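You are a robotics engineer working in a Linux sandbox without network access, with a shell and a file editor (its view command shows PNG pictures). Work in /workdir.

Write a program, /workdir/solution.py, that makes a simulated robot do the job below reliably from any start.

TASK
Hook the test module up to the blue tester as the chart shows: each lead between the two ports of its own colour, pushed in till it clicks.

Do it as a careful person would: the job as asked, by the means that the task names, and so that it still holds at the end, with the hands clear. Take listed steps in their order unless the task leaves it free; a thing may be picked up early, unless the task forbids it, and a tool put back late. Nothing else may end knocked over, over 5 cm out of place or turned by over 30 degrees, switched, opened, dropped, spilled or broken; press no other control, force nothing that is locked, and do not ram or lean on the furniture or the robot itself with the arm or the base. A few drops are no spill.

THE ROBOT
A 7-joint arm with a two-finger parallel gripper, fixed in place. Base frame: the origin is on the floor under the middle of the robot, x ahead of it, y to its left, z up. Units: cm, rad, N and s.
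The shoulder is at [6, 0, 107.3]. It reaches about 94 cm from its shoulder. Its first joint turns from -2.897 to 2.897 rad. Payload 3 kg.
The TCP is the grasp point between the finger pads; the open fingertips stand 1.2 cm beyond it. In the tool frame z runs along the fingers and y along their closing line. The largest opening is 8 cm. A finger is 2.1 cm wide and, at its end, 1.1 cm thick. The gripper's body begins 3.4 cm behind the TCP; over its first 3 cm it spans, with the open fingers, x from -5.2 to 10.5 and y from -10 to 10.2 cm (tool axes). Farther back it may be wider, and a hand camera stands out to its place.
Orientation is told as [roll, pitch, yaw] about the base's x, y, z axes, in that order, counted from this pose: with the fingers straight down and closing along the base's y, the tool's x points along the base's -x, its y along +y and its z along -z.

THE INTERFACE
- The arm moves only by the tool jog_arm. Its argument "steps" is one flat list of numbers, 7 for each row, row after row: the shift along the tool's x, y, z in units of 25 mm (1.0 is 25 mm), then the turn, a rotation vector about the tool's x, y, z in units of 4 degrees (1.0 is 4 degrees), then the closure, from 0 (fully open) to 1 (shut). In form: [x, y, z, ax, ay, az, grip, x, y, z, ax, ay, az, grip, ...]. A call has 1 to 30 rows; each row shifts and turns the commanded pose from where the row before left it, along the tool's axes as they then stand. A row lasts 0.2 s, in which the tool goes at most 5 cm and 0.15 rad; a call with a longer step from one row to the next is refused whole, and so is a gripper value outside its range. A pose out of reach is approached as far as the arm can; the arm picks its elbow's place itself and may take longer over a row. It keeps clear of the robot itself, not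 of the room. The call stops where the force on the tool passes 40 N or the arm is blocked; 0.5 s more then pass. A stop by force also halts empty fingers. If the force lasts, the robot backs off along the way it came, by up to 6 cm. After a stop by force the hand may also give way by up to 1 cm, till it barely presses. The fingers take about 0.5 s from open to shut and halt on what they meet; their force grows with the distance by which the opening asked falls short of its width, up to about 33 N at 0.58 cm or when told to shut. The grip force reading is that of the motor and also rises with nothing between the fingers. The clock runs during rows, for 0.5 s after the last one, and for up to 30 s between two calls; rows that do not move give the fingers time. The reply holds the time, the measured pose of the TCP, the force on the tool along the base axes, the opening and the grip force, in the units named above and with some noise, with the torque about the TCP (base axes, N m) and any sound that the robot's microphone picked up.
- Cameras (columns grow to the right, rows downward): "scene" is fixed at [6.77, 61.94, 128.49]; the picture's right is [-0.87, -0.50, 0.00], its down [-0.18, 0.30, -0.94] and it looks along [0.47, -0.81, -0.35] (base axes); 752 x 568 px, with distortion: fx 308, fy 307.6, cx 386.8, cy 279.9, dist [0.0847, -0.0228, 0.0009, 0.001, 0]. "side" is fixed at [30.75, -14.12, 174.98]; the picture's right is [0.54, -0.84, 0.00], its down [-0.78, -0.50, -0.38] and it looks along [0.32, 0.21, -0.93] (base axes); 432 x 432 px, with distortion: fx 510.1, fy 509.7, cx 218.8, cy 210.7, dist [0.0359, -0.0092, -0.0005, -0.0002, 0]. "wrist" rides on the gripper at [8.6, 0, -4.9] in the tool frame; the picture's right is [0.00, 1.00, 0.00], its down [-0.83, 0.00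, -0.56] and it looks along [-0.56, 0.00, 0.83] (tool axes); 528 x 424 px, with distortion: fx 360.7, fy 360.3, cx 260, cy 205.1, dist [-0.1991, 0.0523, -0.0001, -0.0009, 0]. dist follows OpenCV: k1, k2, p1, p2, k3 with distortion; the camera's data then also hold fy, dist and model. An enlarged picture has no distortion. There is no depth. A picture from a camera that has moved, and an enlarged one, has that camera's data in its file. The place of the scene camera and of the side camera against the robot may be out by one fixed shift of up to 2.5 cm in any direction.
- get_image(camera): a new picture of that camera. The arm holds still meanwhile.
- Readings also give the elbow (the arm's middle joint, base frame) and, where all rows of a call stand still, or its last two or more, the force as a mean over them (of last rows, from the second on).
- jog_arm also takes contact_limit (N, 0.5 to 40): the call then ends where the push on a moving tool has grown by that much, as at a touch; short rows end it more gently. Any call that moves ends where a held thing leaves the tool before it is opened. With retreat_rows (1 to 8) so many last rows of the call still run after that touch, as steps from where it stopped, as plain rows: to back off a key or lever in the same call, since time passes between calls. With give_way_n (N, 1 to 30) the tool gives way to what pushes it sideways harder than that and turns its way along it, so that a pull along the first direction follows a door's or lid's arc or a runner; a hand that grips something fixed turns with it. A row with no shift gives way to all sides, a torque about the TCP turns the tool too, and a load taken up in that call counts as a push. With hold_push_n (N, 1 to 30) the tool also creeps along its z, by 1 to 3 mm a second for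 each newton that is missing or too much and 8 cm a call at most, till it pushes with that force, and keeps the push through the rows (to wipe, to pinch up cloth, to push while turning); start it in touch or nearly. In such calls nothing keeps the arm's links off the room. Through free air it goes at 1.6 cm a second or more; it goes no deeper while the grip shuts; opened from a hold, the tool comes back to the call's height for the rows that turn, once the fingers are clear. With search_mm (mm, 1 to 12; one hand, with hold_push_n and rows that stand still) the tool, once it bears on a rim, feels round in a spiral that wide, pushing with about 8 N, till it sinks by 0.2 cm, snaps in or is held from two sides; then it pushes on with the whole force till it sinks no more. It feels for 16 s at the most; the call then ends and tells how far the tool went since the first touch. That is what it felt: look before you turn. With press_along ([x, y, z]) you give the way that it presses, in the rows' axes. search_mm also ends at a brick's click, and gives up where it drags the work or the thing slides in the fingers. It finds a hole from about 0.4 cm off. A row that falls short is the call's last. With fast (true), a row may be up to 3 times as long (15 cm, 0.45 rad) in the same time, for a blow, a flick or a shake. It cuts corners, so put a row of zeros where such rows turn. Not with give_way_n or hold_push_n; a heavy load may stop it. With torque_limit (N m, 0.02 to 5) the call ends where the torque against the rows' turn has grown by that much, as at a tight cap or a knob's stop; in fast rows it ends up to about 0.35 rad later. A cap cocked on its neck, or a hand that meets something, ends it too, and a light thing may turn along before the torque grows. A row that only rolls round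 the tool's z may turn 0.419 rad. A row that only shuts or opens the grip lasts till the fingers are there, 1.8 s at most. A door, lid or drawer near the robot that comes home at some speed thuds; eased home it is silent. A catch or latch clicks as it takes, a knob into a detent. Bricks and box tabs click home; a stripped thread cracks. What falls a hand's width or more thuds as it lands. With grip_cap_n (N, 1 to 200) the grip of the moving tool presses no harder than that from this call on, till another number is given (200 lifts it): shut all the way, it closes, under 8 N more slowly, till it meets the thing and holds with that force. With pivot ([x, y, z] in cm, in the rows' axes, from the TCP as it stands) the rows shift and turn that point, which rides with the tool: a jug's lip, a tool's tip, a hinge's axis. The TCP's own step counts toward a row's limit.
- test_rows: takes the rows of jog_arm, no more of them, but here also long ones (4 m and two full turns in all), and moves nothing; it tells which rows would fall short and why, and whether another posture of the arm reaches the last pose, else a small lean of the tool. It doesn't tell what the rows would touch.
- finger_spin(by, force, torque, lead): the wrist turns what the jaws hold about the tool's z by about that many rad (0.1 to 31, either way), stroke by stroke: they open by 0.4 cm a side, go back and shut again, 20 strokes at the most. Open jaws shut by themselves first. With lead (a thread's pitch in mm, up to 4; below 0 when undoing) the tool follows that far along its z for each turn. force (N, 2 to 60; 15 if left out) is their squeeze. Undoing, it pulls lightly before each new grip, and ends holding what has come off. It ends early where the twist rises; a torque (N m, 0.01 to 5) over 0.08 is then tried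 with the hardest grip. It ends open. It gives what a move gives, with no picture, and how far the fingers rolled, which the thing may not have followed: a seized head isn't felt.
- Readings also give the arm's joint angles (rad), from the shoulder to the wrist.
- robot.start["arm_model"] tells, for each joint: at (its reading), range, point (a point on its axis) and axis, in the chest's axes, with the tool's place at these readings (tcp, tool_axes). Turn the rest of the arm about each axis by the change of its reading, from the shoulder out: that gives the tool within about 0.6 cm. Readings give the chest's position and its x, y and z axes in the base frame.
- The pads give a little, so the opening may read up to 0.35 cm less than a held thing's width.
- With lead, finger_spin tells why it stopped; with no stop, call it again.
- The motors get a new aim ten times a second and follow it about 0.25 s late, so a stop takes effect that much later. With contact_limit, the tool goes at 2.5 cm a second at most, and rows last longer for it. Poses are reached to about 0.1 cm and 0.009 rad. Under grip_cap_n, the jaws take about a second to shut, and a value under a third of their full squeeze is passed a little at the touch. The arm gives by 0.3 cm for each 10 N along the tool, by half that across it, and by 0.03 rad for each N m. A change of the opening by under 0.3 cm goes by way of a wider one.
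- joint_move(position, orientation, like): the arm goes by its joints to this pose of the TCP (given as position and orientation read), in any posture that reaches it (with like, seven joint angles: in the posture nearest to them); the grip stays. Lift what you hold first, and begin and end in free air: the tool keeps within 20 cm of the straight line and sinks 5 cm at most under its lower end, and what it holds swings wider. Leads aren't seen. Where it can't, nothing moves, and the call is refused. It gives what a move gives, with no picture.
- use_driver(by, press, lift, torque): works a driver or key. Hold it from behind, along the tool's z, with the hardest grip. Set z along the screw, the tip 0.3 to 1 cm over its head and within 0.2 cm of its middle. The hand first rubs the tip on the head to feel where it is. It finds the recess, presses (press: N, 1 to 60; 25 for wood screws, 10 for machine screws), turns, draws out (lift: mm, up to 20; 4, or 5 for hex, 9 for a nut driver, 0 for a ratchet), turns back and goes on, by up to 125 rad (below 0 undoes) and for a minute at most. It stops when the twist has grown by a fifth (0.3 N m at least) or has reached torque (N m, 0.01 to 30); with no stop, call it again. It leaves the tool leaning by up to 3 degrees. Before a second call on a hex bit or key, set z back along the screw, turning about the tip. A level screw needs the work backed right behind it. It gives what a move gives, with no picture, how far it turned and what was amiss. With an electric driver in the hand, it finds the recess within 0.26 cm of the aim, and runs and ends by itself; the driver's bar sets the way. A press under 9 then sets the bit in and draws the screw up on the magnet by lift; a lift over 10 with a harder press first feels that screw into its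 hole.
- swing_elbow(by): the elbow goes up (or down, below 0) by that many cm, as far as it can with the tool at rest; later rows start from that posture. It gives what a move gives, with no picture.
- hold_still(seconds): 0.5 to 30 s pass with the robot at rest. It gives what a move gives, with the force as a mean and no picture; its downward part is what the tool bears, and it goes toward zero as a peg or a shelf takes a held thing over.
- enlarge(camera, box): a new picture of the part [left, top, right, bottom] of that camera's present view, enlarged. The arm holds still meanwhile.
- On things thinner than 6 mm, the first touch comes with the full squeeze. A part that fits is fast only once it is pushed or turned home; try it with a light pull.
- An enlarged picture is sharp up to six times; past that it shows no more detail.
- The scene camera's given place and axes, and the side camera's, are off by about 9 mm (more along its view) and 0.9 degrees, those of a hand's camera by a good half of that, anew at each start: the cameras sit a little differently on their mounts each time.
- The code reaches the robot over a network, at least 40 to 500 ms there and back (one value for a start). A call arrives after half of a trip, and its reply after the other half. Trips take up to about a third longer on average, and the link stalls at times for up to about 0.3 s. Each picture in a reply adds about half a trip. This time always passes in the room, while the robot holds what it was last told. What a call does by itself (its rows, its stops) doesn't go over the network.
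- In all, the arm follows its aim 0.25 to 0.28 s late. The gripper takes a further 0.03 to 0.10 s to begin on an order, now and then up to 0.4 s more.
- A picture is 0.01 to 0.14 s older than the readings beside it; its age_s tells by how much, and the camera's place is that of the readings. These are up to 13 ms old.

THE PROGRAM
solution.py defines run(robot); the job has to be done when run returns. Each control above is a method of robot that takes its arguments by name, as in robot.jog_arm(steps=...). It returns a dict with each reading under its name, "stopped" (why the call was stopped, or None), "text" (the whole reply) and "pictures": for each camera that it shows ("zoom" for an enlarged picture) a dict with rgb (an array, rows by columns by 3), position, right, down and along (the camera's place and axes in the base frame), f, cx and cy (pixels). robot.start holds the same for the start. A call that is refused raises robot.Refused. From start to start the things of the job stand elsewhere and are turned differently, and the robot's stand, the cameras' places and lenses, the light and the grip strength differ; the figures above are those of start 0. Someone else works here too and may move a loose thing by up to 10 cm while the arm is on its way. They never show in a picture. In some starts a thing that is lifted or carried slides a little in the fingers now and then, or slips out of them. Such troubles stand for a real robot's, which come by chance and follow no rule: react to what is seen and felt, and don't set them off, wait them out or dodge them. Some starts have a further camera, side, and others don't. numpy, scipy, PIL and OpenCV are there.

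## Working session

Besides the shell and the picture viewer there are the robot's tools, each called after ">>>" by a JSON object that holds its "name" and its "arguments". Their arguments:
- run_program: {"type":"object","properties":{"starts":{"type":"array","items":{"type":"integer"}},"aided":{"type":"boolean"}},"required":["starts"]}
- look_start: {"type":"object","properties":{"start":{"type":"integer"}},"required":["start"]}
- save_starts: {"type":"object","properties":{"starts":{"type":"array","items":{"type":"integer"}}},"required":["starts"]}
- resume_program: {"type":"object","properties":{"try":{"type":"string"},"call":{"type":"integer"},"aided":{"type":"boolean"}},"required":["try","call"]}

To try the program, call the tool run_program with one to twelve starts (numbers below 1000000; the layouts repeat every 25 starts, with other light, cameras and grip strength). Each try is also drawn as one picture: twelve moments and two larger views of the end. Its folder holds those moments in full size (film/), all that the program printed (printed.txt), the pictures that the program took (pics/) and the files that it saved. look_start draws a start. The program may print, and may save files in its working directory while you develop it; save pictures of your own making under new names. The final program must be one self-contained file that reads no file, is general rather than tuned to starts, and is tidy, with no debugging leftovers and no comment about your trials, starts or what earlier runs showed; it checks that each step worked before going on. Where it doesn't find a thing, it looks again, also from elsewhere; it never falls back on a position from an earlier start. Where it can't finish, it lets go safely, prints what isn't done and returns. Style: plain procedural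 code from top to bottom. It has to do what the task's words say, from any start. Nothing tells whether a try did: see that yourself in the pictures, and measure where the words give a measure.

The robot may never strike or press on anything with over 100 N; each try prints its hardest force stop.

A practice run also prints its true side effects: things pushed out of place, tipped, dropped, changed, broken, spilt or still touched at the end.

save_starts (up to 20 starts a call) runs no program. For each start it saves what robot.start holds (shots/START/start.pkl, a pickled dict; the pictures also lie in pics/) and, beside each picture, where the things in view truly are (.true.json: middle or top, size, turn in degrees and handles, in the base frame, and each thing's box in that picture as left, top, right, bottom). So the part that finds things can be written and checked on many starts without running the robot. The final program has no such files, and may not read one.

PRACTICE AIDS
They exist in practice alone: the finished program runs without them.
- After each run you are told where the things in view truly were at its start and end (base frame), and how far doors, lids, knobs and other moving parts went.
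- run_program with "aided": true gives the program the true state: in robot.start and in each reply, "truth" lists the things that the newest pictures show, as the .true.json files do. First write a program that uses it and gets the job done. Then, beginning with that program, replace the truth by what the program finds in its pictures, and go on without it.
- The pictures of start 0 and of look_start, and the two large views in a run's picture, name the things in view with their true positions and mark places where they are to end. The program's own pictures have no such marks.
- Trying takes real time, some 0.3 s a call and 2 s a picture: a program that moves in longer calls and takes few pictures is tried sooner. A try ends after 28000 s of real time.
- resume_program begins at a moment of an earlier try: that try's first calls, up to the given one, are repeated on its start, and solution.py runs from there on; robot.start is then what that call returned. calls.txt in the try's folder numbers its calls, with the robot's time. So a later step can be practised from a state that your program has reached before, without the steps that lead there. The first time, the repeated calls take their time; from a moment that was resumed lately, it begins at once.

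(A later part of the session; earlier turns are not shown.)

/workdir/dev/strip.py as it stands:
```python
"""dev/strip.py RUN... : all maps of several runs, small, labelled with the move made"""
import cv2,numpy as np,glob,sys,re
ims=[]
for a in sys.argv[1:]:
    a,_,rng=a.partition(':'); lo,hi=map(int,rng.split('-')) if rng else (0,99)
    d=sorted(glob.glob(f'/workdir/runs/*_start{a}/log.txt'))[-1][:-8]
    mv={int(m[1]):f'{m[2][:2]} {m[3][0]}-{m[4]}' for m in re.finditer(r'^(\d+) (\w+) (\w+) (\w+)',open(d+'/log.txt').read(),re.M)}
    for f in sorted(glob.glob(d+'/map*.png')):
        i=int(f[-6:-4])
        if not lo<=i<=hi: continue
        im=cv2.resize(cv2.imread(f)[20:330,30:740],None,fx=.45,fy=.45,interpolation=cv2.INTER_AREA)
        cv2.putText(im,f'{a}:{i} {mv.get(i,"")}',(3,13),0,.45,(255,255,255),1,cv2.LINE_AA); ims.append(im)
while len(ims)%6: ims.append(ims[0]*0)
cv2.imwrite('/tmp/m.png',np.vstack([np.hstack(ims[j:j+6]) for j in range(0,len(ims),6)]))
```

>>> {"name": "run_program", "arguments": {"starts": [803,804,807,808,814,817,818,819,820,821,822,823]}}

```text
start 803: the program ran to its end; ended at 788 s after 447 calls; force stops 0; side effects: none; picture: runs/028_start803/film.png
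truly, at the start (base frame, cm): red lead middle [43.3, -15.6, 74.4]; red plug middle [63.9, 5.9, 75.0], turned 131.0 degrees; red plug middle [22.7, -37.2, 75.0], turned 133.0 degrees; black lead middle [37.3, -25.4, 74.4]; black plug middle [58.9, -4.9, 75.0], turned 128.0 degrees; black plug middle [15.8, -46.1, 75.0], turned 129.0 degrees; yellow lead middle [37.5, -35.2, 74.4]; yellow plug middle [60.3, -17.0, 74.9], turned -147.0 degrees; yellow plug middle [15.9, -55.3, 74.8], turned -47.0 degrees; blue lead middle [47.9, -25.7, 74.4]; blue plug middle [67.4, -3.8, 74.8], turned -37.0 degrees; blue plug middle [30.7, -49.3, 74.8], turned -23.0 degrees; blue tester middle [43.7, -51.0, 80.5], turned -137.0 degrees
truly, at the end (base frame, cm): red lead middle [50.1, -15.8, 76.4]; red plug middle [71.4, -15.5, 78.8], turned -63.0 degrees; red plug middle [45.9, -36.9, 78.8], turned -140.0 degrees; black lead middle [44.8, -20.0, 76.2]; black plug middle [65.8, -19.8, 78.8], turned -47.0 degrees; black plug middle [41.8, -40.7, 78.8], turned 156.0 degrees; yellow lead middle [37.7, -30.0, 75.8]; yellow plug middle [60.2, -24.0, 78.8], turned -66.0 degrees; yellow plug middle [29.2, -51.8, 78.8], turned -110.0 degrees; blue lead middle [36.9, -25.5, 75.8]; blue plug middle [54.7, -28.3, 78.7], turned -45.0 degrees; blue plug middle [37.5, -44.3, 78.8], turned -139.0 degrees; test module middle [68.1, -28.3, 78.4], turned -142.0 degrees; blue tester middle [43.7, -51.0, 80.5], turned -137.0 degrees; wiring chart middle [68.6, -62.1, 87.3], turned -141.0 degrees
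All done 787.5 15

start 804: the program ran to its end; ended at 1013 s after 508 calls; force stops 0; side effects: none; picture: runs/028_start804/film.png
truly, at the start (base frame, cm): red lead middle [39.1, 39.4, 74.4]; red plug middle [16.4, 58.8, 75.0], turned -136.0 degrees; red plug middle [61.7, 20.0, 75.0], turned -134.0 degrees; black lead middle [46.0, 44.2, 74.4]; black plug middle [24.8, 65.1, 75.0], turned -136.0 degrees; black plug middle [67.9, 24.1, 75.0], turned -132.0 degrees; yellow lead middle [38.0, 59.2, 74.4]; yellow plug middle [18.5, 81.2, 74.8], turned 41.0 degrees; yellow plug middle [57.4, 37.4, 74.8], turned 31.0 degrees; blue lead middle [43.0, 53.6, 74.6]; blue plug middle [21.0, 73.1, 74.8], turned 39.0 degrees; blue plug middle [64.8, 33.8, 74.8], turned -135.0 degrees
truly, at the end (base frame, cm): red lead middle [29.0, 56.8, 76.3]; red plug middle [29.2, 78.8, 78.8], turned 80.0 degrees; red plug middle [49.6, 52.6, 78.8], turned -116.0 degrees; black lead middle [33.2, 52.3, 76.1]; black plug middle [34.5, 74.2, 78.8], turned 49.0 degrees; black plug middle [53.0, 48.1, 78.8], turned -118.0 degrees; yellow lead middle [42.8, 45.2, 76.5]; yellow plug middle [39.6, 69.4, 78.8], turned 45.0 degrees; yellow plug middle [63.1, 34.7, 78.8], turned 108.0 degrees; blue lead middle [40.1, 44.7, 75.8]; blue plug middle [44.9, 64.9, 78.8], turned -39.0 degrees; blue plug middle [56.3, 43.5, 78.8], turned -51.0 degrees; test module middle [42.4, 78.0, 78.4], turned -41.0 degrees; blue tester middle [63.6, 49.3, 80.5], turned -52.0 degrees; wiring chart middle [72.1, 75.5, 87.3], turned -44.0 degrees
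All done 1010.8 16

start 807: the program ran to its end; ended at 2389 s after 1275 calls; force stops 1, the hardest at 40 N; side effects: none; picture: runs/028_start807/film.png
truly, at the start (base frame, cm): red lead middle [25.2, 34.0, 74.4]; red plug middle [4.8, 55.6, 75.0], turned -142.0 degrees; red plug middle [45.7, 12.3, 75.0], turned -140.0 degrees; black lead middle [21.9, 41.7, 74.4]; black plug middle [1.9, 63.8, 75.0], turned -143.0 degrees; black plug middle [42.0, 19.7, 75.0], turned -143.0 degrees; yellow lead middle [30.5, 38.4, 74.3]; yellow plug middle [12.7, 61.9, 74.8], turned 39.0 degrees; yellow plug middle [48.5, 15.0, 74.8], turned 39.0 degrees; blue lead middle [38.3, 42.8, 74.3]; blue plug middle [20.2, 66.1, 74.8], turned 40.0 degrees; blue plug middle [56.4, 19.5, 74.8], turned 40.0 degrees; blue tester middle [53.8, 47.0, 80.5], turned -42.0 degrees
truly, at the end (base frame, cm): red lead middle [19.5, 51.4, 76.2]; red plug middle [18.0, 74.0, 78.8], turned 30.0 degrees; red plug middle [39.8, 47.6, 78.8], turned -111.0 degrees; black lead middle [24.4, 47.1, 76.1]; black plug middle [23.2, 69.4, 78.8], turned 47.0 degrees; black plug middle [44.1, 44.0, 78.8], turned -89.0 degrees; yellow lead middle [34.0, 39.1, 76.0]; yellow plug middle [28.3, 64.4, 78.8], turned 29.0 degrees; yellow plug middle [46.1, 24.4, 75.5], turned 156.0 degrees; blue lead middle [31.3, 39.4, 75.5]; blue plug middle [33.4, 59.8, 78.7], turned -34.0 degrees; blue plug middle [48.3, 40.2, 78.7], turned -125.0 degrees; blue tester middle [54.2, 47.3, 80.5], turned -40.0 degrees
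NOT done too many attempts ['yellow in the tester']

start 808: the program ran to its end; ended at 624 s after 396 calls; force stops 0; side effects: none; picture: runs/028_start808/film.png
truly, at the start (base frame, cm): red lead middle [23.7, 53.3, 74.5]; red plug middle [2.6, 74.2, 75.0], turned 162.0 degrees; red plug middle [42.6, 30.8, 75.0], turned -164.0 degrees; black lead middle [38.3, 36.6, 74.7]; black plug middle [30.2, 65.1, 75.0], turned -77.0 degrees; black plug middle [52.6, 11.2, 75.0], turned -144.0 degrees; yellow lead middle [38.6, 40.3, 74.3]; yellow plug middle [19.1, 62.4, 74.8], turned 45.0 degrees; yellow plug middle [58.1, 18.3, 74.8], turned 44.0 degrees; blue lead middle [48.3, 41.5, 74.3]; blue plug middle [26.6, 61.4, 74.8], turned 63.0 degrees; blue plug middle [70.1, 21.5, 74.8], turned 51.0 degrees; blue tester middle [62.0, 46.8, 80.5], turned -43.0 degrees
truly, at the end (base frame, cm): red lead middle [27.3, 51.6, 76.2]; red plug middle [26.4, 73.8, 78.8], turned -4.0 degrees; red plug middle [47.7, 47.8, 78.8], turned -120.0 degrees; black lead middle [31.7, 47.1, 76.4]; black plug middle [31.4, 68.9, 78.8], turned 19.0 degrees; black plug middle [51.8, 44.0, 78.8], turned -45.0 degrees; yellow lead middle [42.6, 40.8, 75.8]; yellow plug middle [36.2, 63.8, 78.8], turned -3.0 degrees; yellow plug middle [63.9, 32.4, 78.8], turned -87.0 degrees; blue lead middle [38.1, 39.5, 76.0]; blue plug middle [41.1, 58.9, 78.8], turned -43.0 degrees; blue plug middle [55.7, 40.0, 78.8], turned -43.0 degrees; test module middle [39.5, 72.2, 78.4], turned -44.0 degrees; wiring chart middle [67.0, 72.6, 87.3], turned -41.0 degrees; blue tester middle [62.0, 46.8, 80.5], turned -43.0 degrees
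All done 623.4 11

start 814: the program ran to its end; ended at 1032 s after 551 calls; force stops 0; side effects: none; picture: runs/028_start814/film.png
truly, at the start (base frame, cm): red lead middle [51.3, 9.7, 74.6]; red plug middle [49.8, 39.4, 75.0], turned 172.0 degrees; red plug middle [52.7, -20.1, 75.0], turned 4.0 degrees; black lead middle [50.5, -2.7, 74.6]; black plug middle [48.5, 26.9, 75.0], turned 175.0 degrees; black plug middle [51.8, -32.3, 75.0], turned 159.0 degrees; yellow lead middle [65.7, 21.5, 74.3]; yellow plug middle [68.9, 50.7, 74.8], turned -2.0 degrees; yellow plug middle [64.3, -7.9, 74.8], turned 2.0 degrees; blue lead middle [67.1, 0.6, 74.4]; blue plug middle [65.1, 30.0, 74.9], turned -83.0 degrees; blue plug middle [68.4, -28.8, 74.8], turned 4.0 degrees
truly, at the end (base frame, cm): red lead middle [57.2, 23.5, 75.9]; red plug middle [72.1, 39.3, 78.8], turned -3.0 degrees; red plug middle [69.4, 6.8, 78.8], turned 135.0 degrees; black lead middle [58.1, 15.2, 76.3]; black plug middle [73.0, 32.3, 78.8], turned 1.0 degrees; black plug middle [69.1, 1.2, 78.8], turned -94.0 degrees; yellow lead middle [60.5, 8.0, 76.8]; yellow plug middle [73.4, 25.4, 78.8], turned 8.0 degrees; yellow plug middle [68.1, -15.4, 78.8], turned -96.0 degrees; blue lead middle [58.4, 3.6, 75.9]; blue plug middle [74.4, 18.4, 78.7], turned -79.0 degrees; blue plug middle [68.7, -4.4, 78.8], turned -93.0 degrees; blue tester middle [77.9, -4.7, 80.5], turned -92.0 degrees; test module middle [81.3, 29.8, 78.4], turned -83.0 degrees; wiring chart middle [103.8, 17.6, 87.3], turned -94.0 degrees
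All done 1031.5 18

start 817: the program ran to its end; ended at 721 s after 428 calls; force stops 0; side effects: none; picture: runs/028_start817/film.png
truly, at the start (base frame, cm): red lead middle [56.0, 12.1, 74.4]; red plug middle [58.1, 41.8, 75.0], turned 170.0 degrees; red plug middle [53.8, -17.7, 75.0], turned 172.0 degrees; black lead middle [48.4, -2.2, 74.4]; black plug middle [50.2, 27.5, 75.0], turned 171.0 degrees; black plug middle [46.7, -32.0, 75.0], turned 172.0 degrees; yellow lead middle [52.7, -4.4, 74.3]; yellow plug middle [54.7, 25.0, 74.8], turned -2.0 degrees; yellow plug middle [50.8, -33.8, 74.8], turned -2.0 degrees; blue lead middle [61.4, 4.8, 74.3]; blue plug middle [61.1, 34.3, 74.8], turned 3.0 degrees; blue plug middle [61.8, -24.7, 74.8], turned 3.0 degrees
truly, at the end (base frame, cm): red lead middle [54.5, 16.1, 76.0]; red plug middle [68.5, 31.2, 78.8], turned 9.0 degrees; red plug middle [67.8, -1.2, 78.7], turned 164.0 degrees; black lead middle [53.6, 9.9, 76.4]; black plug middle [68.1, 24.2, 78.8], turned 22.0 degrees; black plug middle [67.0, -6.7, 78.8], turned 118.0 degrees; yellow lead middle [54.7, -1.7, 76.0]; yellow plug middle [67.6, 17.2, 78.8], turned -10.0 degrees; yellow plug middle [64.3, -23.3, 78.8], turned -147.0 degrees; blue lead middle [51.9, -0.6, 76.0]; blue plug middle [67.2, 10.3, 78.7], turned -18.0 degrees; blue plug middle [65.9, -12.2, 78.8], turned -78.0 degrees; blue tester middle [75.1, -13.6, 80.5], turned -98.0 degrees; test module middle [76.0, 20.4, 78.4], turned -92.0 degrees; wiring chart middle [100.6, 6.4, 87.3], turned -91.0 degrees
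All done 721.0 13

start 818: the program ran to its end; ended at 686 s after 374 calls; force stops 0; side effects: none; picture: runs/028_start818/film.png
truly, at the start (base frame, cm): red lead middle [4.0, 45.9, 74.4]; red plug middle [-25.8, 46.2, 75.0], turned -96.0 degrees; red plug middle [33.8, 45.7, 75.0], turned -94.0 degrees; black lead middle [-3.0, 50.5, 74.4]; black plug middle [-32.8, 50.2, 75.0], turned -102.0 degrees; black plug middle [26.7, 49.2, 75.0], turned -111.0 degrees; yellow lead middle [5.2, 54.3, 74.4]; yellow plug middle [-24.0, 54.0, 74.8], turned 85.0 degrees; yellow plug middle [34.4, 55.7, 74.8], turned 89.0 degrees; blue lead middle [15.7, 54.0, 74.3]; blue plug middle [-13.3, 58.0, 74.8], turned 91.0 degrees; blue plug middle [44.7, 49.6, 74.8], turned 80.0 degrees; blue tester middle [19.9, 73.7, 80.5], turned 2.0 degrees
truly, at the end (base frame, cm): red lead middle [-6.4, 50.5, 76.3]; red plug middle [-23.9, 64.0, 78.8], turned 121.0 degrees; red plug middle [9.1, 64.4, 78.8], turned 13.0 degrees; black lead middle [-0.8, 51.2, 76.2]; black plug middle [-17.1, 65.4, 78.8], turned 86.0 degrees; black plug middle [14.7, 64.6, 78.8], turned -127.0 degrees; yellow lead middle [11.3, 54.5, 76.0]; yellow plug middle [-10.1, 66.3, 78.8], turned 115.0 degrees; yellow plug middle [31.5, 64.8, 78.8], turned -143.0 degrees; blue lead middle [10.0, 51.6, 75.9]; blue plug middle [-3.2, 67.6, 78.7], turned 14.0 degrees; blue plug middle [20.3, 64.4, 78.8], turned 34.0 degrees; test module middle [-15.1, 73.8, 78.4], turned 11.0 degrees; blue tester middle [19.9, 73.7, 80.5], turned 2.0 degrees
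All done 684.0 10

start 819: the program ran to its end; ended at 741 s after 406 calls; force stops 0; side effects: none; picture: runs/028_start819/film.png
truly, at the start (base frame, cm): red lead middle [40.8, 39.7, 74.4]; red plug middle [21.0, 62.0, 75.0], turned -144.0 degrees; red plug middle [60.7, 17.5, 75.0], turned -142.0 degrees; black lead middle [36.7, 49.2, 74.4]; black plug middle [15.4, 70.1, 75.0], turned -143.0 degrees; black plug middle [57.2, 27.6, 75.0], turned -148.0 degrees; yellow lead middle [45.2, 43.6, 74.3]; yellow plug middle [25.1, 65.1, 74.8], turned 46.0 degrees; yellow plug middle [65.4, 22.1, 74.8], turned 45.0 degrees; blue lead middle [46.1, 53.7, 74.3]; blue plug middle [24.8, 74.1, 74.8], turned 48.0 degrees; blue plug middle [67.4, 33.4, 74.8], turned 48.0 degrees
truly, at the end (base frame, cm): red lead middle [31.3, 60.3, 76.5]; red plug middle [30.5, 80.4, 78.8], turned 19.0 degrees; red plug middle [53.6, 57.4, 78.8], turned -59.0 degrees; black lead middle [35.0, 55.2, 76.2]; black plug middle [35.1, 75.0, 78.8], turned -9.0 degrees; black plug middle [56.7, 52.7, 78.8], turned -160.0 degrees; yellow lead middle [43.6, 47.0, 75.8]; yellow plug middle [39.2, 69.4, 78.7], turned 49.0 degrees; yellow plug middle [65.7, 38.6, 78.8], turned 19.0 degrees; blue lead middle [41.5, 45.6, 75.8]; blue plug middle [43.7, 64.1, 78.8], turned -4.0 degrees; blue plug middle [59.6, 47.9, 78.7], turned -58.0 degrees; blue tester middle [67.3, 53.1, 80.5], turned -56.0 degrees; test module middle [43.4, 77.4, 78.4], turned -50.0 degrees
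All done 739.0 11

start 820: the program ran to its end; ended at 826 s after 457 calls; force stops 0; side effects: none; picture: runs/028_start820/film.png
truly, at the start (base frame, cm): red lead middle [26.2, 55.3, 74.4]; red plug middle [9.2, 79.7, 75.0], turned -152.0 degrees; red plug middle [43.2, 30.8, 75.0], turned -150.0 degrees; black lead middle [28.7, 44.9, 74.4]; black plug middle [9.2, 67.4, 75.0], turned -145.0 degrees; black plug middle [48.2, 22.4, 75.0], turned -144.0 degrees; yellow lead middle [46.0, 51.7, 74.3]; yellow plug middle [21.3, 67.9, 74.8], turned 59.0 degrees; yellow plug middle [70.7, 35.6, 74.8], turned 59.0 degrees; blue lead middle [37.6, 48.2, 74.3]; blue plug middle [15.3, 67.4, 74.9], turned -37.0 degrees; blue plug middle [59.8, 28.8, 74.8], turned 51.0 degrees
truly, at the end (base frame, cm): red lead middle [26.4, 55.8, 76.4]; red plug middle [22.2, 76.3, 78.8], turned 29.0 degrees; red plug middle [47.9, 57.1, 78.8], turned -91.0 degrees; black lead middle [31.2, 52.0, 76.1]; black plug middle [28.0, 72.3, 78.8], turned 62.0 degrees; black plug middle [52.1, 53.3, 78.8], turned -137.0 degrees; yellow lead middle [41.9, 46.2, 75.9]; yellow plug middle [33.6, 68.2, 78.8], turned 54.0 degrees; yellow plug middle [64.4, 41.9, 78.8], turned -43.0 degrees; blue lead middle [40.2, 44.4, 76.0]; blue plug middle [39.4, 64.2, 78.8], turned -32.0 degrees; blue plug middle [56.1, 49.4, 78.8], turned -3.0 degrees; blue tester middle [62.3, 56.3, 80.5], turned -42.0 degrees; test module middle [35.4, 77.0, 78.4], turned -34.0 degrees; wiring chart middle [69.1, 80.7, 87.3], turned -45.0 degrees
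All done 824.7 13

start 821: the program ran to its end; ended at 895 s after 542 calls; force stops 0; side effects: none; picture: runs/028_start821/film.png
truly, at the start (base frame, cm): red lead middle [32.3, 24.4, 74.4]; red plug middle [11.7, 45.9, 75.0], turned -142.0 degrees; red plug middle [52.8, 2.8, 75.0], turned -140.0 degrees; black lead middle [43.4, 25.7, 74.4]; black plug middle [26.0, 50.0, 75.0], turned -70.0 degrees; black plug middle [60.8, 1.6, 75.0], turned -148.0 degrees; yellow lead middle [48.2, 33.8, 74.3]; yellow plug middle [28.3, 55.4, 74.8], turned 45.0 degrees; yellow plug middle [68.3, 12.2, 74.8], turned 45.0 degrees; blue lead middle [36.3, 38.6, 74.3]; blue plug middle [14.3, 58.1, 74.8], turned 53.0 degrees; blue plug middle [58.5, 19.1, 74.8], turned 52.0 degrees; test module middle [42.8, 60.6, 78.4], turned -46.0 degrees
truly, at the end (base frame, cm): red lead middle [30.9, 40.7, 76.3]; red plug middle [29.7, 62.5, 78.8], turned -7.0 degrees; red plug middle [52.0, 36.8, 78.8], turned -150.0 degrees; black lead middle [35.8, 35.2, 76.0]; black plug middle [34.6, 57.5, 78.8], turned 9.0 degrees; black plug middle [55.7, 32.6, 78.8], turned -115.0 degrees; yellow lead middle [45.3, 28.9, 75.7]; yellow plug middle [39.3, 52.2, 78.7], turned 59.0 degrees; yellow plug middle [66.6, 19.7, 78.8], turned -2.0 degrees; blue lead middle [39.1, 34.3, 76.4]; blue plug middle [44.2, 47.3, 78.8], turned -47.0 degrees; blue plug middle [59.2, 28.2, 78.8], turned -49.0 degrees; blue tester middle [66.2, 34.3, 80.5], turned -49.0 degrees; wiring chart middle [69.1, 65.3, 87.3], turned -49.0 degrees; test module middle [42.8, 60.6, 78.4], turned -46.0 degrees
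All done 894.9 18

start 822: the program ran to its end; ended at 768 s after 490 calls; force stops 1, the hardest at 46 N; side effects: none; picture: runs/028_start822/film.png
truly, at the start (base frame, cm): red lead middle [57.7, 10.8, 74.4]; red plug middle [63.1, 40.1, 75.0], turned 160.0 degrees; red plug middle [52.4, -18.6, 75.0], turned 162.0 degrees; black lead middle [67.5, -10.2, 74.4]; black plug middle [70.0, 19.5, 75.0], turned 170.0 degrees; black plug middle [65.1, -39.9, 75.0], turned 170.0 degrees; yellow lead middle [58.4, -0.2, 74.5]; yellow plug middle [46.2, 24.5, 74.8], turned 1.0 degrees; yellow plug middle [59.8, -29.0, 74.8], turned 1.0 degrees; blue lead middle [62.2, -6.8, 74.3]; blue plug middle [63.9, 22.6, 74.8], turned -1.0 degrees; blue plug middle [60.6, -36.2, 74.8], turned -2.0 degrees; blue tester middle [79.7, -11.9, 80.5], turned -86.0 degrees; test module middle [79.6, 20.8, 78.4], turned -89.0 degrees
truly, at the end (base frame, cm): red lead middle [57.0, 15.0, 76.3]; red plug middle [71.3, 31.1, 78.8], turned 25.0 degrees; red plug middle [70.1, -1.2, 78.8], turned 142.0 degrees; black lead middle [57.1, 8.0, 76.2]; black plug middle [71.7, 24.1, 78.8], turned -87.0 degrees; black plug middle [70.4, -6.8, 78.8], turned -87.0 degrees; yellow lead middle [60.3, -3.5, 75.9]; yellow plug middle [71.5, 17.1, 78.7], turned 9.0 degrees; yellow plug middle [71.1, -23.6, 78.8], turned -31.0 degrees; blue lead middle [56.4, -1.4, 76.4]; blue plug middle [71.5, 10.1, 78.8], turned -88.0 degrees; blue plug middle [70.3, -12.5, 78.8], turned -87.0 degrees; blue tester middle [79.7, -11.9, 80.5], turned -86.0 degrees; wiring chart middle [99.5, -4.9, 87.3], turned -90.0 degrees; test module middle [79.6, 20.8, 78.4], turned -89.0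 degrees
All done 768.0 15

start 823: the program ran to its end; ended at 705 s after 400 calls; force stops 0; side effects: none; picture: runs/028_start823/film.png
truly, at the start (base frame, cm): red lead middle [29.8, 34.8, 74.4]; red plug middle [9.5, 56.7, 75.0], turned -143.0 degrees; red plug middle [50.1, 13.0, 75.0], turned -141.0 degrees; black lead middle [26.2, 45.5, 74.4]; black plug middle [5.0, 66.4, 75.0], turned -145.0 degrees; black plug middle [44.2, 22.1, 75.0], turned -161.0 degrees; yellow lead middle [36.4, 41.3, 74.4]; yellow plug middle [18.3, 64.5, 74.8], turned -39.0 degrees; yellow plug middle [55.2, 18.6, 74.8], turned 36.0 degrees; blue lead middle [33.1, 48.3, 74.3]; blue plug middle [11.3, 68.1, 74.8], turned 46.0 degrees; blue plug middle [55.0, 28.6, 74.8], turned 50.0 degrees; blue tester middle [61.7, 48.1, 80.5], turned -54.0 degrees
truly, at the end (base frame, cm): red lead middle [26.2, 50.2, 76.2]; red plug middle [23.7, 69.8, 78.8], turned 60.0 degrees; red plug middle [47.9, 52.0, 78.8], turned -102.0 degrees; black lead middle [30.3, 46.4, 76.4]; black plug middle [29.6, 66.0, 78.8], turned 67.0 degrees; black plug middle [51.2, 47.4, 78.8], turned -88.0 degrees; yellow lead middle [39.1, 39.3, 75.9]; yellow plug middle [35.3, 62.1, 78.8], turned 31.0 degrees; yellow plug middle [60.7, 33.6, 78.7], turned -117.0 degrees; blue lead middle [35.8, 42.4, 75.8]; blue plug middle [41.1, 58.2, 78.8], turned -35.0 degrees; blue plug middle [54.0, 42.7, 78.7], turned 141.0 degrees; test module middle [36.8, 70.9, 78.4], turned -33.0 degrees; blue tester middle [61.7, 48.1, 80.5], turned -54.0 degrees
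All done 703.5 11
```

```bash
cd /workdir; grep -v '^   \|look q' runs/028_start807/log.txt | cut -c1-260 | awk '/^[0-9]+ /{n=$1} n>=8' | head -150; grep 'STOP\|MOVED\|ESCAPE\|SHORT\|EMPTY\|failed at\|PUT BACK\|again\|lay_out\|doubt\|snaps 0' runs/028_*/log.txt | grep -v start807 | cut -c1-260
```

```text
8 plug_in tester black t 494.6 3 / 3
  grip 1.88 [ 0.08  0.07 -0.06] F[-0.2, -0.4, 0.7] c1.5 body1 turn -8 tilt 30.0 op 4.1 cov False
  carry h0.0 True None 1.88 F[-0.5, -0.7, -1.4] q[ 2.1  0.6 -1.2  2.7  0.1  0.4  1.7]
  passenger? yellow 4 t522.3
  carry h0.0 True None 1.88 F[-0.1, 0.5, 0.7] q[ 0.9  0.4 -0.   2.5  0.1 -0.3 -0. ]
  push False 0.65:5 0.59:6 0.52:9 0.49:12 0.43:14 0.21:12 0.08:13 snaps 1
9 plug_in tester blue t 585.4 1 / 2
  grip 1.56 [0.03 0.04 0.04] F[0.2, 0.4, 0.4] c0.4 body1 turn 0 tilt 30.0 op 3.5 cov False
  carry h0.0 True None 1.56 F[-0.2, -0.1, -0.3] q[ 1.3  0.5 -0.8  2.4 -0.6  0.1  1.7]
  carry h0.0 True None 1.57 F[-0.1, 0.6, -0.9] q[ 0.7  0.4  0.   2.5 -0.1 -0.3  0. ]
  push False 0.71:6 M[ 0.01  0.02 -0.02]  search [-0.19 -0.09  0.01] op 1.56 snaps 1
10 rake tester yellow t 653.6 1 / 1
  rake down [0.12 0.09 0.08] False 5 [-1. -3.  0.]
  rake end [0.05 0.1  0.01] False [0.3, 1.3, 1.1]
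11 shift tester yellow t 684.4 1 / 1
  early touch [0.18 0.12 3.16] [1.8, 0.3, 3.7]
12 rake tester yellow t 712.1 1 / 1
  rake down [-0.11  0.01  0.53] True 14 [ 1. -3. -0.]
  rake end [1.37 2.51 0.64] True [1.7, 0.6, 3.4]
13 shift tester yellow t 744.9 1 / 1
  grip 0.49 [ 0.   -0.06  0.09] F[0.8, 1.0, 2.7] c8.5 lead22 turn 15 tilt 4.0 op 3.3 cov False
14 rake tester yellow t 779.0 1 / 1
  rake down [-0.04 -0.01  3.31] True 14 [-1. -6. -0.]
15 shift tester yellow t 810.1 1 / 1
  grip 0.48 [-0.03 -0.01  0.12] F[0.7, 0.0, -0.4] c8.6 lead22 turn 195 tilt 17.0 op 3.3 cov False
16 rake tester yellow t 848.7 1 / 1
  rake down [ 0.12 -0.08  0.06] False 5 [-1. -3.  0.]
  rake end [ 0.2  -0.06  0.04] False [2.3, 3.3, 2.0]
17 shift tester yellow t 879.2 1 / 1
  STOP {'contact_limit': 5.0} stopped in row 7: the force on the tool passed its limit at 40 N (the readings are from after the stop); the commanded pose is now the measured one [28.22 36.34 75.28] [ 0.956  0.417  0.065  2.559  0.14   0.215 -2.388]
  grip 0.53 [ 0.01 -0.06  0.09] F[-0.4, -0.1, 0.8] c8.8 lead24 turn 210 tilt 4.0 op 4.1 cov False
18 rake tester yellow t 918.7 1 / 1
  rake down [ 0.21 -0.02  0.22] False 5 [ 1. -4.  0.]
  rake end [0.29 0.2  0.19] False [0.7, 6.4, 3.7]
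19 shift tester yellow t 948.3 1 / 1
  grip 0.3 [ 0.06 -0.07  0.09] F[-0.1, -0.1, 7.0] c7.6 lead14 turn 15 tilt 4.0 op 2.4 cov False
  carry h0.0 True None 0.32 F[0.3, 0.8, -0.3] q[ 1.   0.1 -0.3  2.6 -0.1  0.4  1.4]
20 shift tester yellow t 994.1 1 / 1
  grip 0.31 [ 0.03 -0.01  0.08] F[-0.2, -1.2, 6.0] c2.6 lead16 turn -15 tilt 4.0 op 3.3 cov False
  carry h0.0 True None 0.31 F[-1.9, 0.5, -0.1] q[ 1.   0.1 -0.2  2.6 -0.1  0.5  1.4]
21 rake tester yellow t 1038.8 1 / 1
  rake down [-0.03  0.02  0.04] False 5 [-1. -3.  0.]
  rake end [-0.05  0.05  0.  ] False [0.3, 0.0, -0.3]
22 shift tester yellow t 1068.0 1 / 1
  grip 1.58 [0.02 0.06 0.02] F[-0.1, -0.8, 1.6] c1.3 body-1 turn 195 tilt 4.0 op 4.1 cov False
  carry h0.0 True None 1.57 F[0.3, 0.1, -0.6] q[ 0.2  0.3  0.3  2.5 -0.2  0.3 -1.9]
23 plug_in tester yellow t 1114.3 1 / 1
  grip 1.55 [-0.05  0.04  0.02] F[-1.8, -1.1, 2.9] c0.0 body1 turn 0 tilt 30.0 op 3.5 cov False
  carry h0.0 True None 1.55 F[-0.3, 0.1, -0.1] q[ 1.9  0.6 -1.1  2.5  0.1  0.5  1.8]
  carry h0.0 True None 1.55 F[-0.8, -0.8, -0.1] q[ 0.1  0.5  0.4  2.4  0.1 -0.2 -0.5]
  push False 0.43:0 0.31:1 0.31:3 0.30:7 0.29:9 0.27:16 0.27:20 0.26:21 M[-0.02  0.02  0.03]  search [ 0.12 -0.08 -0.8 ] op 1.54 -0.12:3 -0.12:6 -0.14:14 -0.15:16 -0.19:19 -0.20:24 -0.31:25 -0.59:23 -0.73:21 -0.73:25 -1.04:17 -1.26:14 snaps 0
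  failed at [-0.65 -0.36 -0.26] None 1.54
  carry h0.0 True None 1.55 F[0.2, 0.2, 0.1] q[ 2.2  1.1 -1.2  2.4  0.9  0.7  1.2]
  again [array([ 0.06, -0.44, -0.  ]), array([ 1.02, -0.44,  0.  ]), array([ 0.62, -0.5 ,  0.  ])]
  MOVED namespace(kind='tester', middle=array([49.39695547, 41.60864262, 78.70927914]), heading=50.03716904560514) namespace(kind='tester', middle=array([48.67408017, 41.49892832, 78.70930663]), heading=np.float64(47.593732407563074))
24 plug_in tester yellow t 1217.8 1 / 1
  grip 1.55 [ 0.1  -0.03  0.05] F[-0.7, 0.0, 3.7] c0.5 body1 turn 0 tilt 30.0 op 3.5 cov False
  carry h0.0 True None 1.55 F[0.4, -0.5, 0.0] q[ 1.9  0.5 -1.1  2.6 -0.2  0.2  1.7]
  carry h0.0 True None 1.55 F[-0.5, -0.8, -0.3] q[ 0.1  0.5  0.4  2.4 -0.2 -0.2 -0.3]
  push True 0.89:1 0.88:4 0.86:11 M[ 0.02 -0.05  0.07]  search [-0.84  0.12 -0.1 ] op 1.54 snaps 0
  failed at [ 0.34 -0.19  0.26] None 1.54
  carry h0.0 True None 1.54 F[0.6, -0.7, 0.3] q[ 2.2  1.  -1.1  2.5  1.1  0.4  0.7]
  again [array([-0.02,  0.1 , -0.  ]), array([-0.02,  0.02,  0.  ]), array([0.05, 0.02, 0.  ])]
25 plug_in tester yellow t 1306.2 1 / 1
  grip 1.51 [-0.01  0.02  0.04] F[-0.4, 0.4, 3.2] c0.0 body1 turn 0 tilt 30.0 op 3.5 cov False
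  carry h0.0 True None 1.51 F[0.3, -1.4, -0.3] q[ 1.9  0.5 -1.1  2.7 -0.4 -0.1  1.5]
  carry h0.0 False stopped in row 15: the force on the tool changed by as much  1.51 F[-1.3, -1.1, 0.3] q[ 0.1  0.5  0.4  2.4 -0.3 -0.2 -0.2]
  failed at [-0.13  0.01  2.99] stopped in row 15: the force on the tool changed by as much as was asked; the co 1.51
  carry h0.0 True None 1.51 F[-0.1, 0.7, 0.4] q[ 1.9  0.7 -0.9  2.6  1.1  0.   0.2]
26 plug_in tester yellow t 1368.2 1 / 1
27 plug_in tester yellow t 1399.2 1 / 1
28 plug_in tester yellow t 1429.6 1 / 1
29 plug_in tester yellow t 1460.6 1 / 1
30 plug_in tester yellow t 1491.0 1 / 1
31 rake tester yellow t 1519.8 1 / 1
  rake down [0.14 0.02 0.09] False 5 [-1. -3.  0.]
  rake end [0.13 0.01 0.05] False [-0.4, 0.4, 0.4]
32 plug_in tester yellow t 1545.7 1 / 1
33 shift tester yellow t 1567.9 1 / 1
  grip 1.6 [0.07 0.04 0.07] F[0.0, -1.5, 1.9] c0.1 body0 turn 0 tilt 4.0 op 3.5 cov False
  carry h0.0 True None 1.6 F[-0.6, 1.5, -0.9] q[ 0.8  0.4 -0.3  2.5  0.1  0.3  1.3]
34 plug_in tester yellow t 1609.4 1 / 1
35 rake tester yellow t 1637.1 1 / 1
  rake down [ 0.07 -0.08  0.13] False 5 [-2. -2.  0.]
  rake end [ 0.04 -0.01  0.01] False [-0.7, 0.0, 0.4]
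36 plug_in tester yellow t 1667.0 1 / 1
37 shift tester yellow t 1695.9 1 / 1
  grip 1.58 [0.   0.01 0.05] F[-0.4, 0.0, 0.3] c0.1 body0 turn 0 tilt 4.0 op 3.5 cov False
  carry h0.0 True None 1.58 F[0.1, 0.7, -0.7] q[ 0.6  0.3 -0.1  2.5 -0.1  0.3  1.5]
38 rake tester yellow t 1740.2 1 / 1
  rake down [ 0.08  0.03 -0.03] False 5 [-2. -2.  0.]
  rake end [ 0.04 -0.02  0.01] False [-0.3, -0.8, -0.4]
39 plug_in tester yellow t 1768.4 1 / 1
40 shift tester yellow t 1791.7 1 / 1
  grip 1.61 [ 0.1  -0.02 -0.  ] F[-1.5, -0.8, 0.3] c0.1 body0 turn 0 tilt 4.0 op 3.5 cov False
  carry h0.0 True None 1.61 F[0.1, 0.1, 0.4] q[ 0.6  0.3 -0.1  2.5 -0.2  0.3  1.6]
41 rake tester yellow t 1835.0 1 / 1
  rake down [ 0.01 -0.04  0.04] False 5 [-3. -1.  0.]
  rake end [-0.08 -0.02  0.04] False [-0.2, 0.6, -0.6]
42 plug_in tester yellow t 1864.0 1 / 1
  grip 1.58 [ 0.02 -0.01  0.03] F[-0.3, -2.2, 3.3] c0.6 body1 turn -8 tilt 30.0 op 3.8 cov False
  carry h0.0 True None 1.57 F[0.2, -0.1, -0.3] q[-1.2 -0.6  2.   2.7 -0.5 -0.1  1.6]
  carry h0.0 True None 1.57 F[-0.3, 0.0, 0.0] q[-2.2 -0.5  2.9  2.2  1.7  0.2 -1.8]
  push False 0.50:1 0.43:3 0.43:5 0.39:10 0.39:13 0.31:16 0.29:20 0.24:22 M[0.08 0.05 0.11]  search [-0.24  0.14  0.19] op 1.57 0.24:14 0.23:18 0.23:19 0.19:26 snaps 0
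  failed at [ 0.29  0.08 -0.19] None 1.56
  carry h0.0 True None 1.57 F[0.4, -0.7, -0.4] q[-1.6 -0.6  2.6  2.3  2.3 -0.3 -1.1]
  again [array([-0.01,  0.08, -0.  ]), array([ 0.01, -0.  ,  0.  ]), array([0.06, 0.02, 0.  ])]
43 shift tester yellow t 1966.1 1 / 1
  grip 1.61 [-0.06  0.02  0.02] F[1.1, -0.6, -0.3] c0.1 body0 turn 0 tilt 4.0 op 3.5 cov False
  carry h0.0 True None 1.61 F[0.5, 0.7, 0.1] q[ 0.7  0.3 -0.2  2.5  0.   0.3  1.4]
44 rake tester yellow t 2010.6 1 / 1
  rake down [-0.16  0.01  0.27] False 23 [-2. -2. -0.]
  rake end [-0.06  0.05  0.17] False [0.0, 0.6, 1.0]
  SHORT [0.2 0.2 9.1] 0.01 [ 0.257  0.492  0.419  2.042  2.82  -0.571 -3.128]
  ESCAPE [42.87 24.89 84.85] [ 0.257  0.492  0.419  2.042  2.82  -0.571 -3.128]
45 plug_in tester yellow t 2046.0 1 / 1
46 shift tester yellow t 2074.9 1 / 1
  grip 1.55 [0.04 0.04 0.04] F[-0.2, 0.7, 0.2] c0.1 body0 turn 0 tilt 4.0 op 3.5 cov False
  carry h0.0 True None 1.55 F[1.1, 1.2, -0.4] q[ 0.6  0.4 -0.2  2.4 -0.   0.3  1.4]
47 rake tester yellow t 2118.8 1 / 1
  rake down [0.1  0.05 0.  ] False 5 [-2. -2.  0.]
  rake end [0.12 0.09 0.06] False [-0.9, 0.3, 0.0]
48 plug_in tester yellow t 2147.5 1 / 1
49 shift tester yellow t 2174.3 1 / 1
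  grip 1.58 [0.11 0.04 0.02] F[-0.3, 0.4, 0.1] c0.2 body0 turn -15 tilt 4.0 op 4.1 cov False
  carry h0.0 True None 1.58 F[0.2, -0.3, 0.1] q[ 0.7  0.3 -0.2  2.6 -0.1  0.3  1.5]
50 rake tester yellow t 2213.6 1 / 1
  rake down [0.07 0.02 0.05] False 5 [-2. -2.  0.]
  rake end [-0.    0.03  0.03] False [-0.8, 0.1, -0.7]
51 plug_in tester yellow t 2240.4 1 / 1
52 shift tester yellow t 2271.7 1 / 1
  grip 1.57 [0.03 0.08 0.05] F[0.2, -0.2, 0.2] c0.1 body0 turn 0 tilt 4.0 op 3.5 cov False
  carry h0.0 True None 1.57 F[-0.5, 0.0, -0.5] q[ 0.6  0.3 -0.1  2.5 -0.1  0.3  1.5]
53 rake tester yellow t 2314.3 1 / 1
  rake down [ 0.17 -0.04  0.07] False 5 [-3. -1.  0.]
  rake end [ 0.13 -0.06  0.02] False [-1.2, -0.3, 0.0]
54 plug_in tester yellow t 2344.5 1 / 1
55 shift tester yellow t 2373.0 1 / 1
Not done (too many attempts). Not plugged in: yellow in the tester.
runs/028_start804/log.txt:  doubt ('module', 'black') q0.27 [0.   0.13 0.17] h7 r9
runs/028_start814/log.txt:  doubt ('module', 'black') q0.30 [-0.75 -0.02 -0.19] h22 r29
runs/028_start818/log.txt:  doubt ('module', 'black') q0.17 [-0.41  0.11 -0.05] h15 r36
runs/028_start819/log.txt:  doubt ('module', 'black') q0.30 [-0.41  0.05 -0.09] h17 r34
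runs/028_start819/log.txt:  doubt ('tester', 'black') q0.21 [-0.96 -0.02 -0.08] h18 r35
runs/028_start820/log.txt:  doubt ('module', 'black') q0.30 [-0.68 -0.02 -0.26] h20 r29
runs/028_start820/log.txt:  doubt ('tester', 'black') q0.25 [-0.72  0.01 -0.38] h15 r32
runs/028_start822/log.txt:  STOP {} stopped in row 1: the force on the tool passed its limit at 46 N (the readings are from after the stop); the commanded pose is now the measured one [64.01 18.89 75.94] [ 0.524  0.695 -0.187  1.991 -0.874  0.414  1.957]
runs/028_start822/log.txt:  doubt ('module', 'black') q0.23 [-0.59  0.   -0.33] h17 r33
runs/028_start823/log.txt:  doubt ('module', 'black') q0.19 [-0.15  0.24  0.29] h12 r24
```

View /workdir/runs/028_start807/film.png

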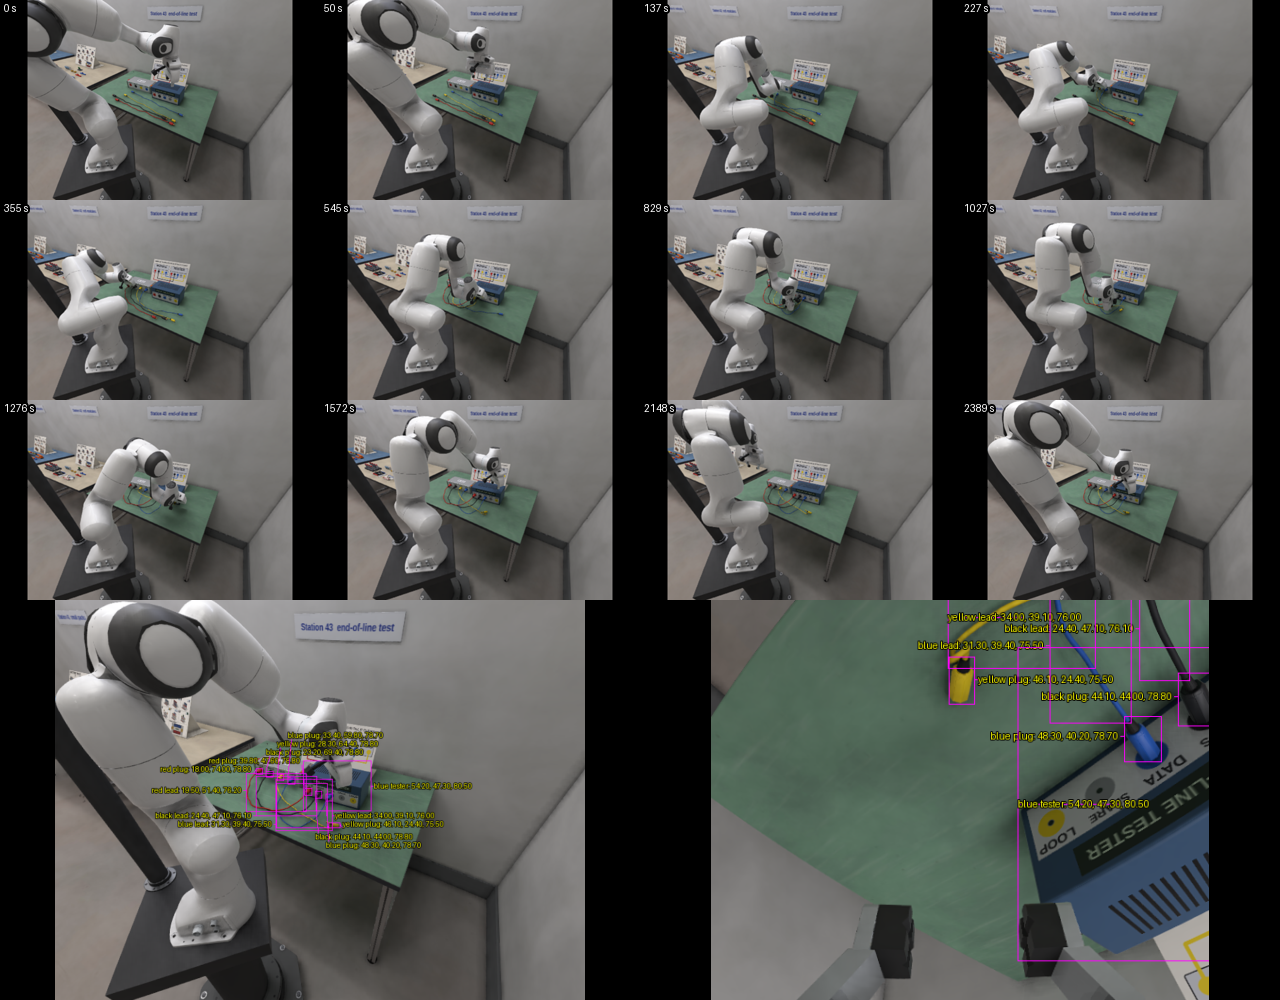

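```bash
cd /workdir; grep -v '^   ' runs/028_start807/log.txt | cut -c1-200 | awk '/^[0-9]+ /{n=$1} n>=22 && n<=45' | grep -v 'carry h\|rake'; python dev/strip.py 807:8-27
```

```text
22 shift tester yellow t 1068.0 1 / 1
  look q0.92 d[0.02 0.   0.  ] h1.6 r0.0
  look q0.89 d[-0.03  0.03  0.01] h-0.3 r2.3
  grip 1.58 [0.02 0.06 0.02] F[-0.1, -0.8, 1.6] c1.3 body-1 turn 195 tilt 4.0 op 4.1 cov False
23 plug_in tester yellow t 1114.3 1 / 1
  look q0.86 d[-0.03  0.05  0.  ] h-0.5 r-0.0
  look q0.81 d[-0.03  0.03  0.  ] h0.2 r-0.6
  grip 1.55 [-0.05  0.04  0.02] F[-1.8, -1.1, 2.9] c0.0 body1 turn 0 tilt 30.0 op 3.5 cov False
  push False 0.43:0 0.31:1 0.31:3 0.30:7 0.29:9 0.27:16 0.27:20 0.26:21 M[-0.02  0.02  0.03]  search [ 0.12 -0.08 -0.8 ] op 1.54 -0.12:3 -0.12:6 -0.14:14 -0.15:16 -0.19:19 -0.20:24 -0.31:25 -0.59:23 -
  failed at [-0.65 -0.36 -0.26] None 1.54
  again [array([ 0.06, -0.44, -0.  ]), array([ 1.02, -0.44,  0.  ]), array([ 0.62, -0.5 ,  0.  ])]
  MOVED namespace(kind='tester', middle=array([49.39695547, 41.60864262, 78.70927914]), heading=50.03716904560514) namespace(kind='tester', middle=array([48.67408017, 41.49892832, 78.70930663]), headi
24 plug_in tester yellow t 1217.8 1 / 1
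  look q0.92 d[0.03 0.07 0.  ] h0.3 r-0.0
  look q0.85 d[ 0.09  0.09 -0.04] h0.0 r-0.6
  grip 1.55 [ 0.1  -0.03  0.05] F[-0.7, 0.0, 3.7] c0.5 body1 turn 0 tilt 30.0 op 3.5 cov False
  push True 0.89:1 0.88:4 0.86:11 M[ 0.02 -0.05  0.07]  search [-0.84  0.12 -0.1 ] op 1.54 snaps 0
  failed at [ 0.34 -0.19  0.26] None 1.54
  again [array([-0.02,  0.1 , -0.  ]), array([-0.02,  0.02,  0.  ]), array([0.05, 0.02, 0.  ])]
25 plug_in tester yellow t 1306.2 1 / 1
  look q0.84 d[0.02 0.29 0.  ] h-12.7 r0.0
  look q0.74 d[0.06 0.3  0.  ] h-13.2 r-1.1
  grip 1.51 [-0.01  0.02  0.04] F[-0.4, 0.4, 3.2] c0.0 body1 turn 0 tilt 30.0 op 3.5 cov False
  failed at [-0.13  0.01  2.99] stopped in row 15: the force on the tool changed by as much as was asked; the co 1.51
26 plug_in tester yellow t 1368.2 1 / 1
  look q0.49 d[-0.19 -0.08  0.  ] h7.9 r0.0
  look q0.26 d[-0.29 -0.02  0.06] h10.3 r2.4
27 plug_in tester yellow t 1399.2 1 / 1
  look q0.51 d[-0.22 -0.07  0.  ] h10.1 r0.0
  look q0.23 d[-0.32 -0.02  0.06] h12.5 r2.4
28 plug_in tester yellow t 1429.6 1 / 1
  look q0.54 d[-0.16 -0.08  0.  ] h9.5 r-0.0
  look q0.35 d[-0.28 -0.06  0.07] h13.1 r2.5
29 plug_in tester yellow t 1460.6 1 / 1
  look q0.49 d[-0.22 -0.05  0.  ] h6.2 r0.0
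  look q0.22 d[-0.33 -0.02  0.07] h10.6 r2.7
30 plug_in tester yellow t 1491.0 1 / 1
  look q0.54 d[-0.18 -0.07  0.  ] h9.5 r-0.0
  look q0.28 d[-0.32 -0.08  0.07] h14.9 r2.7
32 plug_in tester yellow t 1545.7 1 / 1
  look q0.77 d[-0.02 -0.11 -0.  ] h9.4 r-0.1
33 shift tester yellow t 1567.9 1 / 1
  look q0.79 d[-0.05 -0.01  0.  ] h3.0 r-0.0
  look q0.82 d[-0.08 -0.01  0.02] h3.3 r-1.5
  grip 1.6 [0.07 0.04 0.07] F[0.0, -1.5, 1.9] c0.1 body0 turn 0 tilt 4.0 op 3.5 cov False
34 plug_in tester yellow t 1609.4 1 / 1
  look q0.68 d[-0.1  -0.17  0.  ] h13.4 r-0.0
  look q0.36 d[-0.14 -0.13  0.05] h12.6 r0.1
36 plug_in tester yellow t 1667.0 1 / 1
  look q0.84 d[-0.07 -0.05  0.  ] h8.1 r-0.0
  look q0.37 d[-0.13 -0.03  0.04] h7.3 r0.2
37 shift tester yellow t 1695.9 1 / 1
  look q0.82 d[-0.06 -0.03  0.  ] h6.0 r-0.0
  look q0.79 d[-0.1  -0.04  0.04] h5.7 r-0.3
  grip 1.58 [0.   0.01 0.05] F[-0.4, 0.0, 0.3] c0.1 body0 turn 0 tilt 4.0 op 3.5 cov False
39 plug_in tester yellow t 1768.4 1 / 1
  look q0.82 d[-0.05 -0.1  -0.  ] h7.0 r-0.1
40 shift tester yellow t 1791.7 1 / 1
  look q0.95 d[-0.08  0.02  0.  ] h1.9 r-0.0
  look q0.89 d[-0.11  0.01  0.05] h2.2 r-0.4
  grip 1.61 [ 0.1  -0.02 -0.  ] F[-1.5, -0.8, 0.3] c0.1 body0 turn 0 tilt 4.0 op 3.5 cov False
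42 plug_in tester yellow t 1864.0 1 / 1
  look q0.81 d[0.05 0.03 0.  ] h6.7 r0.0
  look q0.57 d[0.07 0.02 0.03] h7.1 r-1.9
  grip 1.58 [ 0.02 -0.01  0.03] F[-0.3, -2.2, 3.3] c0.6 body1 turn -8 tilt 30.0 op 3.8 cov False
  push False 0.50:1 0.43:3 0.43:5 0.39:10 0.39:13 0.31:16 0.29:20 0.24:22 M[0.08 0.05 0.11]  search [-0.24  0.14  0.19] op 1.57 0.24:14 0.23:18 0.23:19 0.19:26 snaps 0
  failed at [ 0.29  0.08 -0.19] None 1.56
  again [array([-0.01,  0.08, -0.  ]), array([ 0.01, -0.  ,  0.  ]), array([0.06, 0.02, 0.  ])]
43 shift tester yellow t 1966.1 1 / 1
  look q0.62 d[-0.13 -0.1  -0.  ] h9.9 r-0.0
  look q0.54 d[-0.13 -0.05 -0.03] h7.0 r-1.7
  grip 1.61 [-0.06  0.02  0.02] F[1.1, -0.6, -0.3] c0.1 body0 turn 0 tilt 4.0 op 3.5 cov False
  SHORT [0.2 0.2 9.1] 0.01 [ 0.257  0.492  0.419  2.042  2.82  -0.571 -3.128]
  ESCAPE [42.87 24.89 84.85] [ 0.257  0.492  0.419  2.042  2.82  -0.571 -3.128]
45 plug_in tester yellow t 2046.0 1 / 1
  look q0.57 d[-0.2  -0.03 -0.  ] h2.8 r-0.0
  look q0.34 d[-0.2  -0.01 -0.  ] h0.8 r-0.1
```

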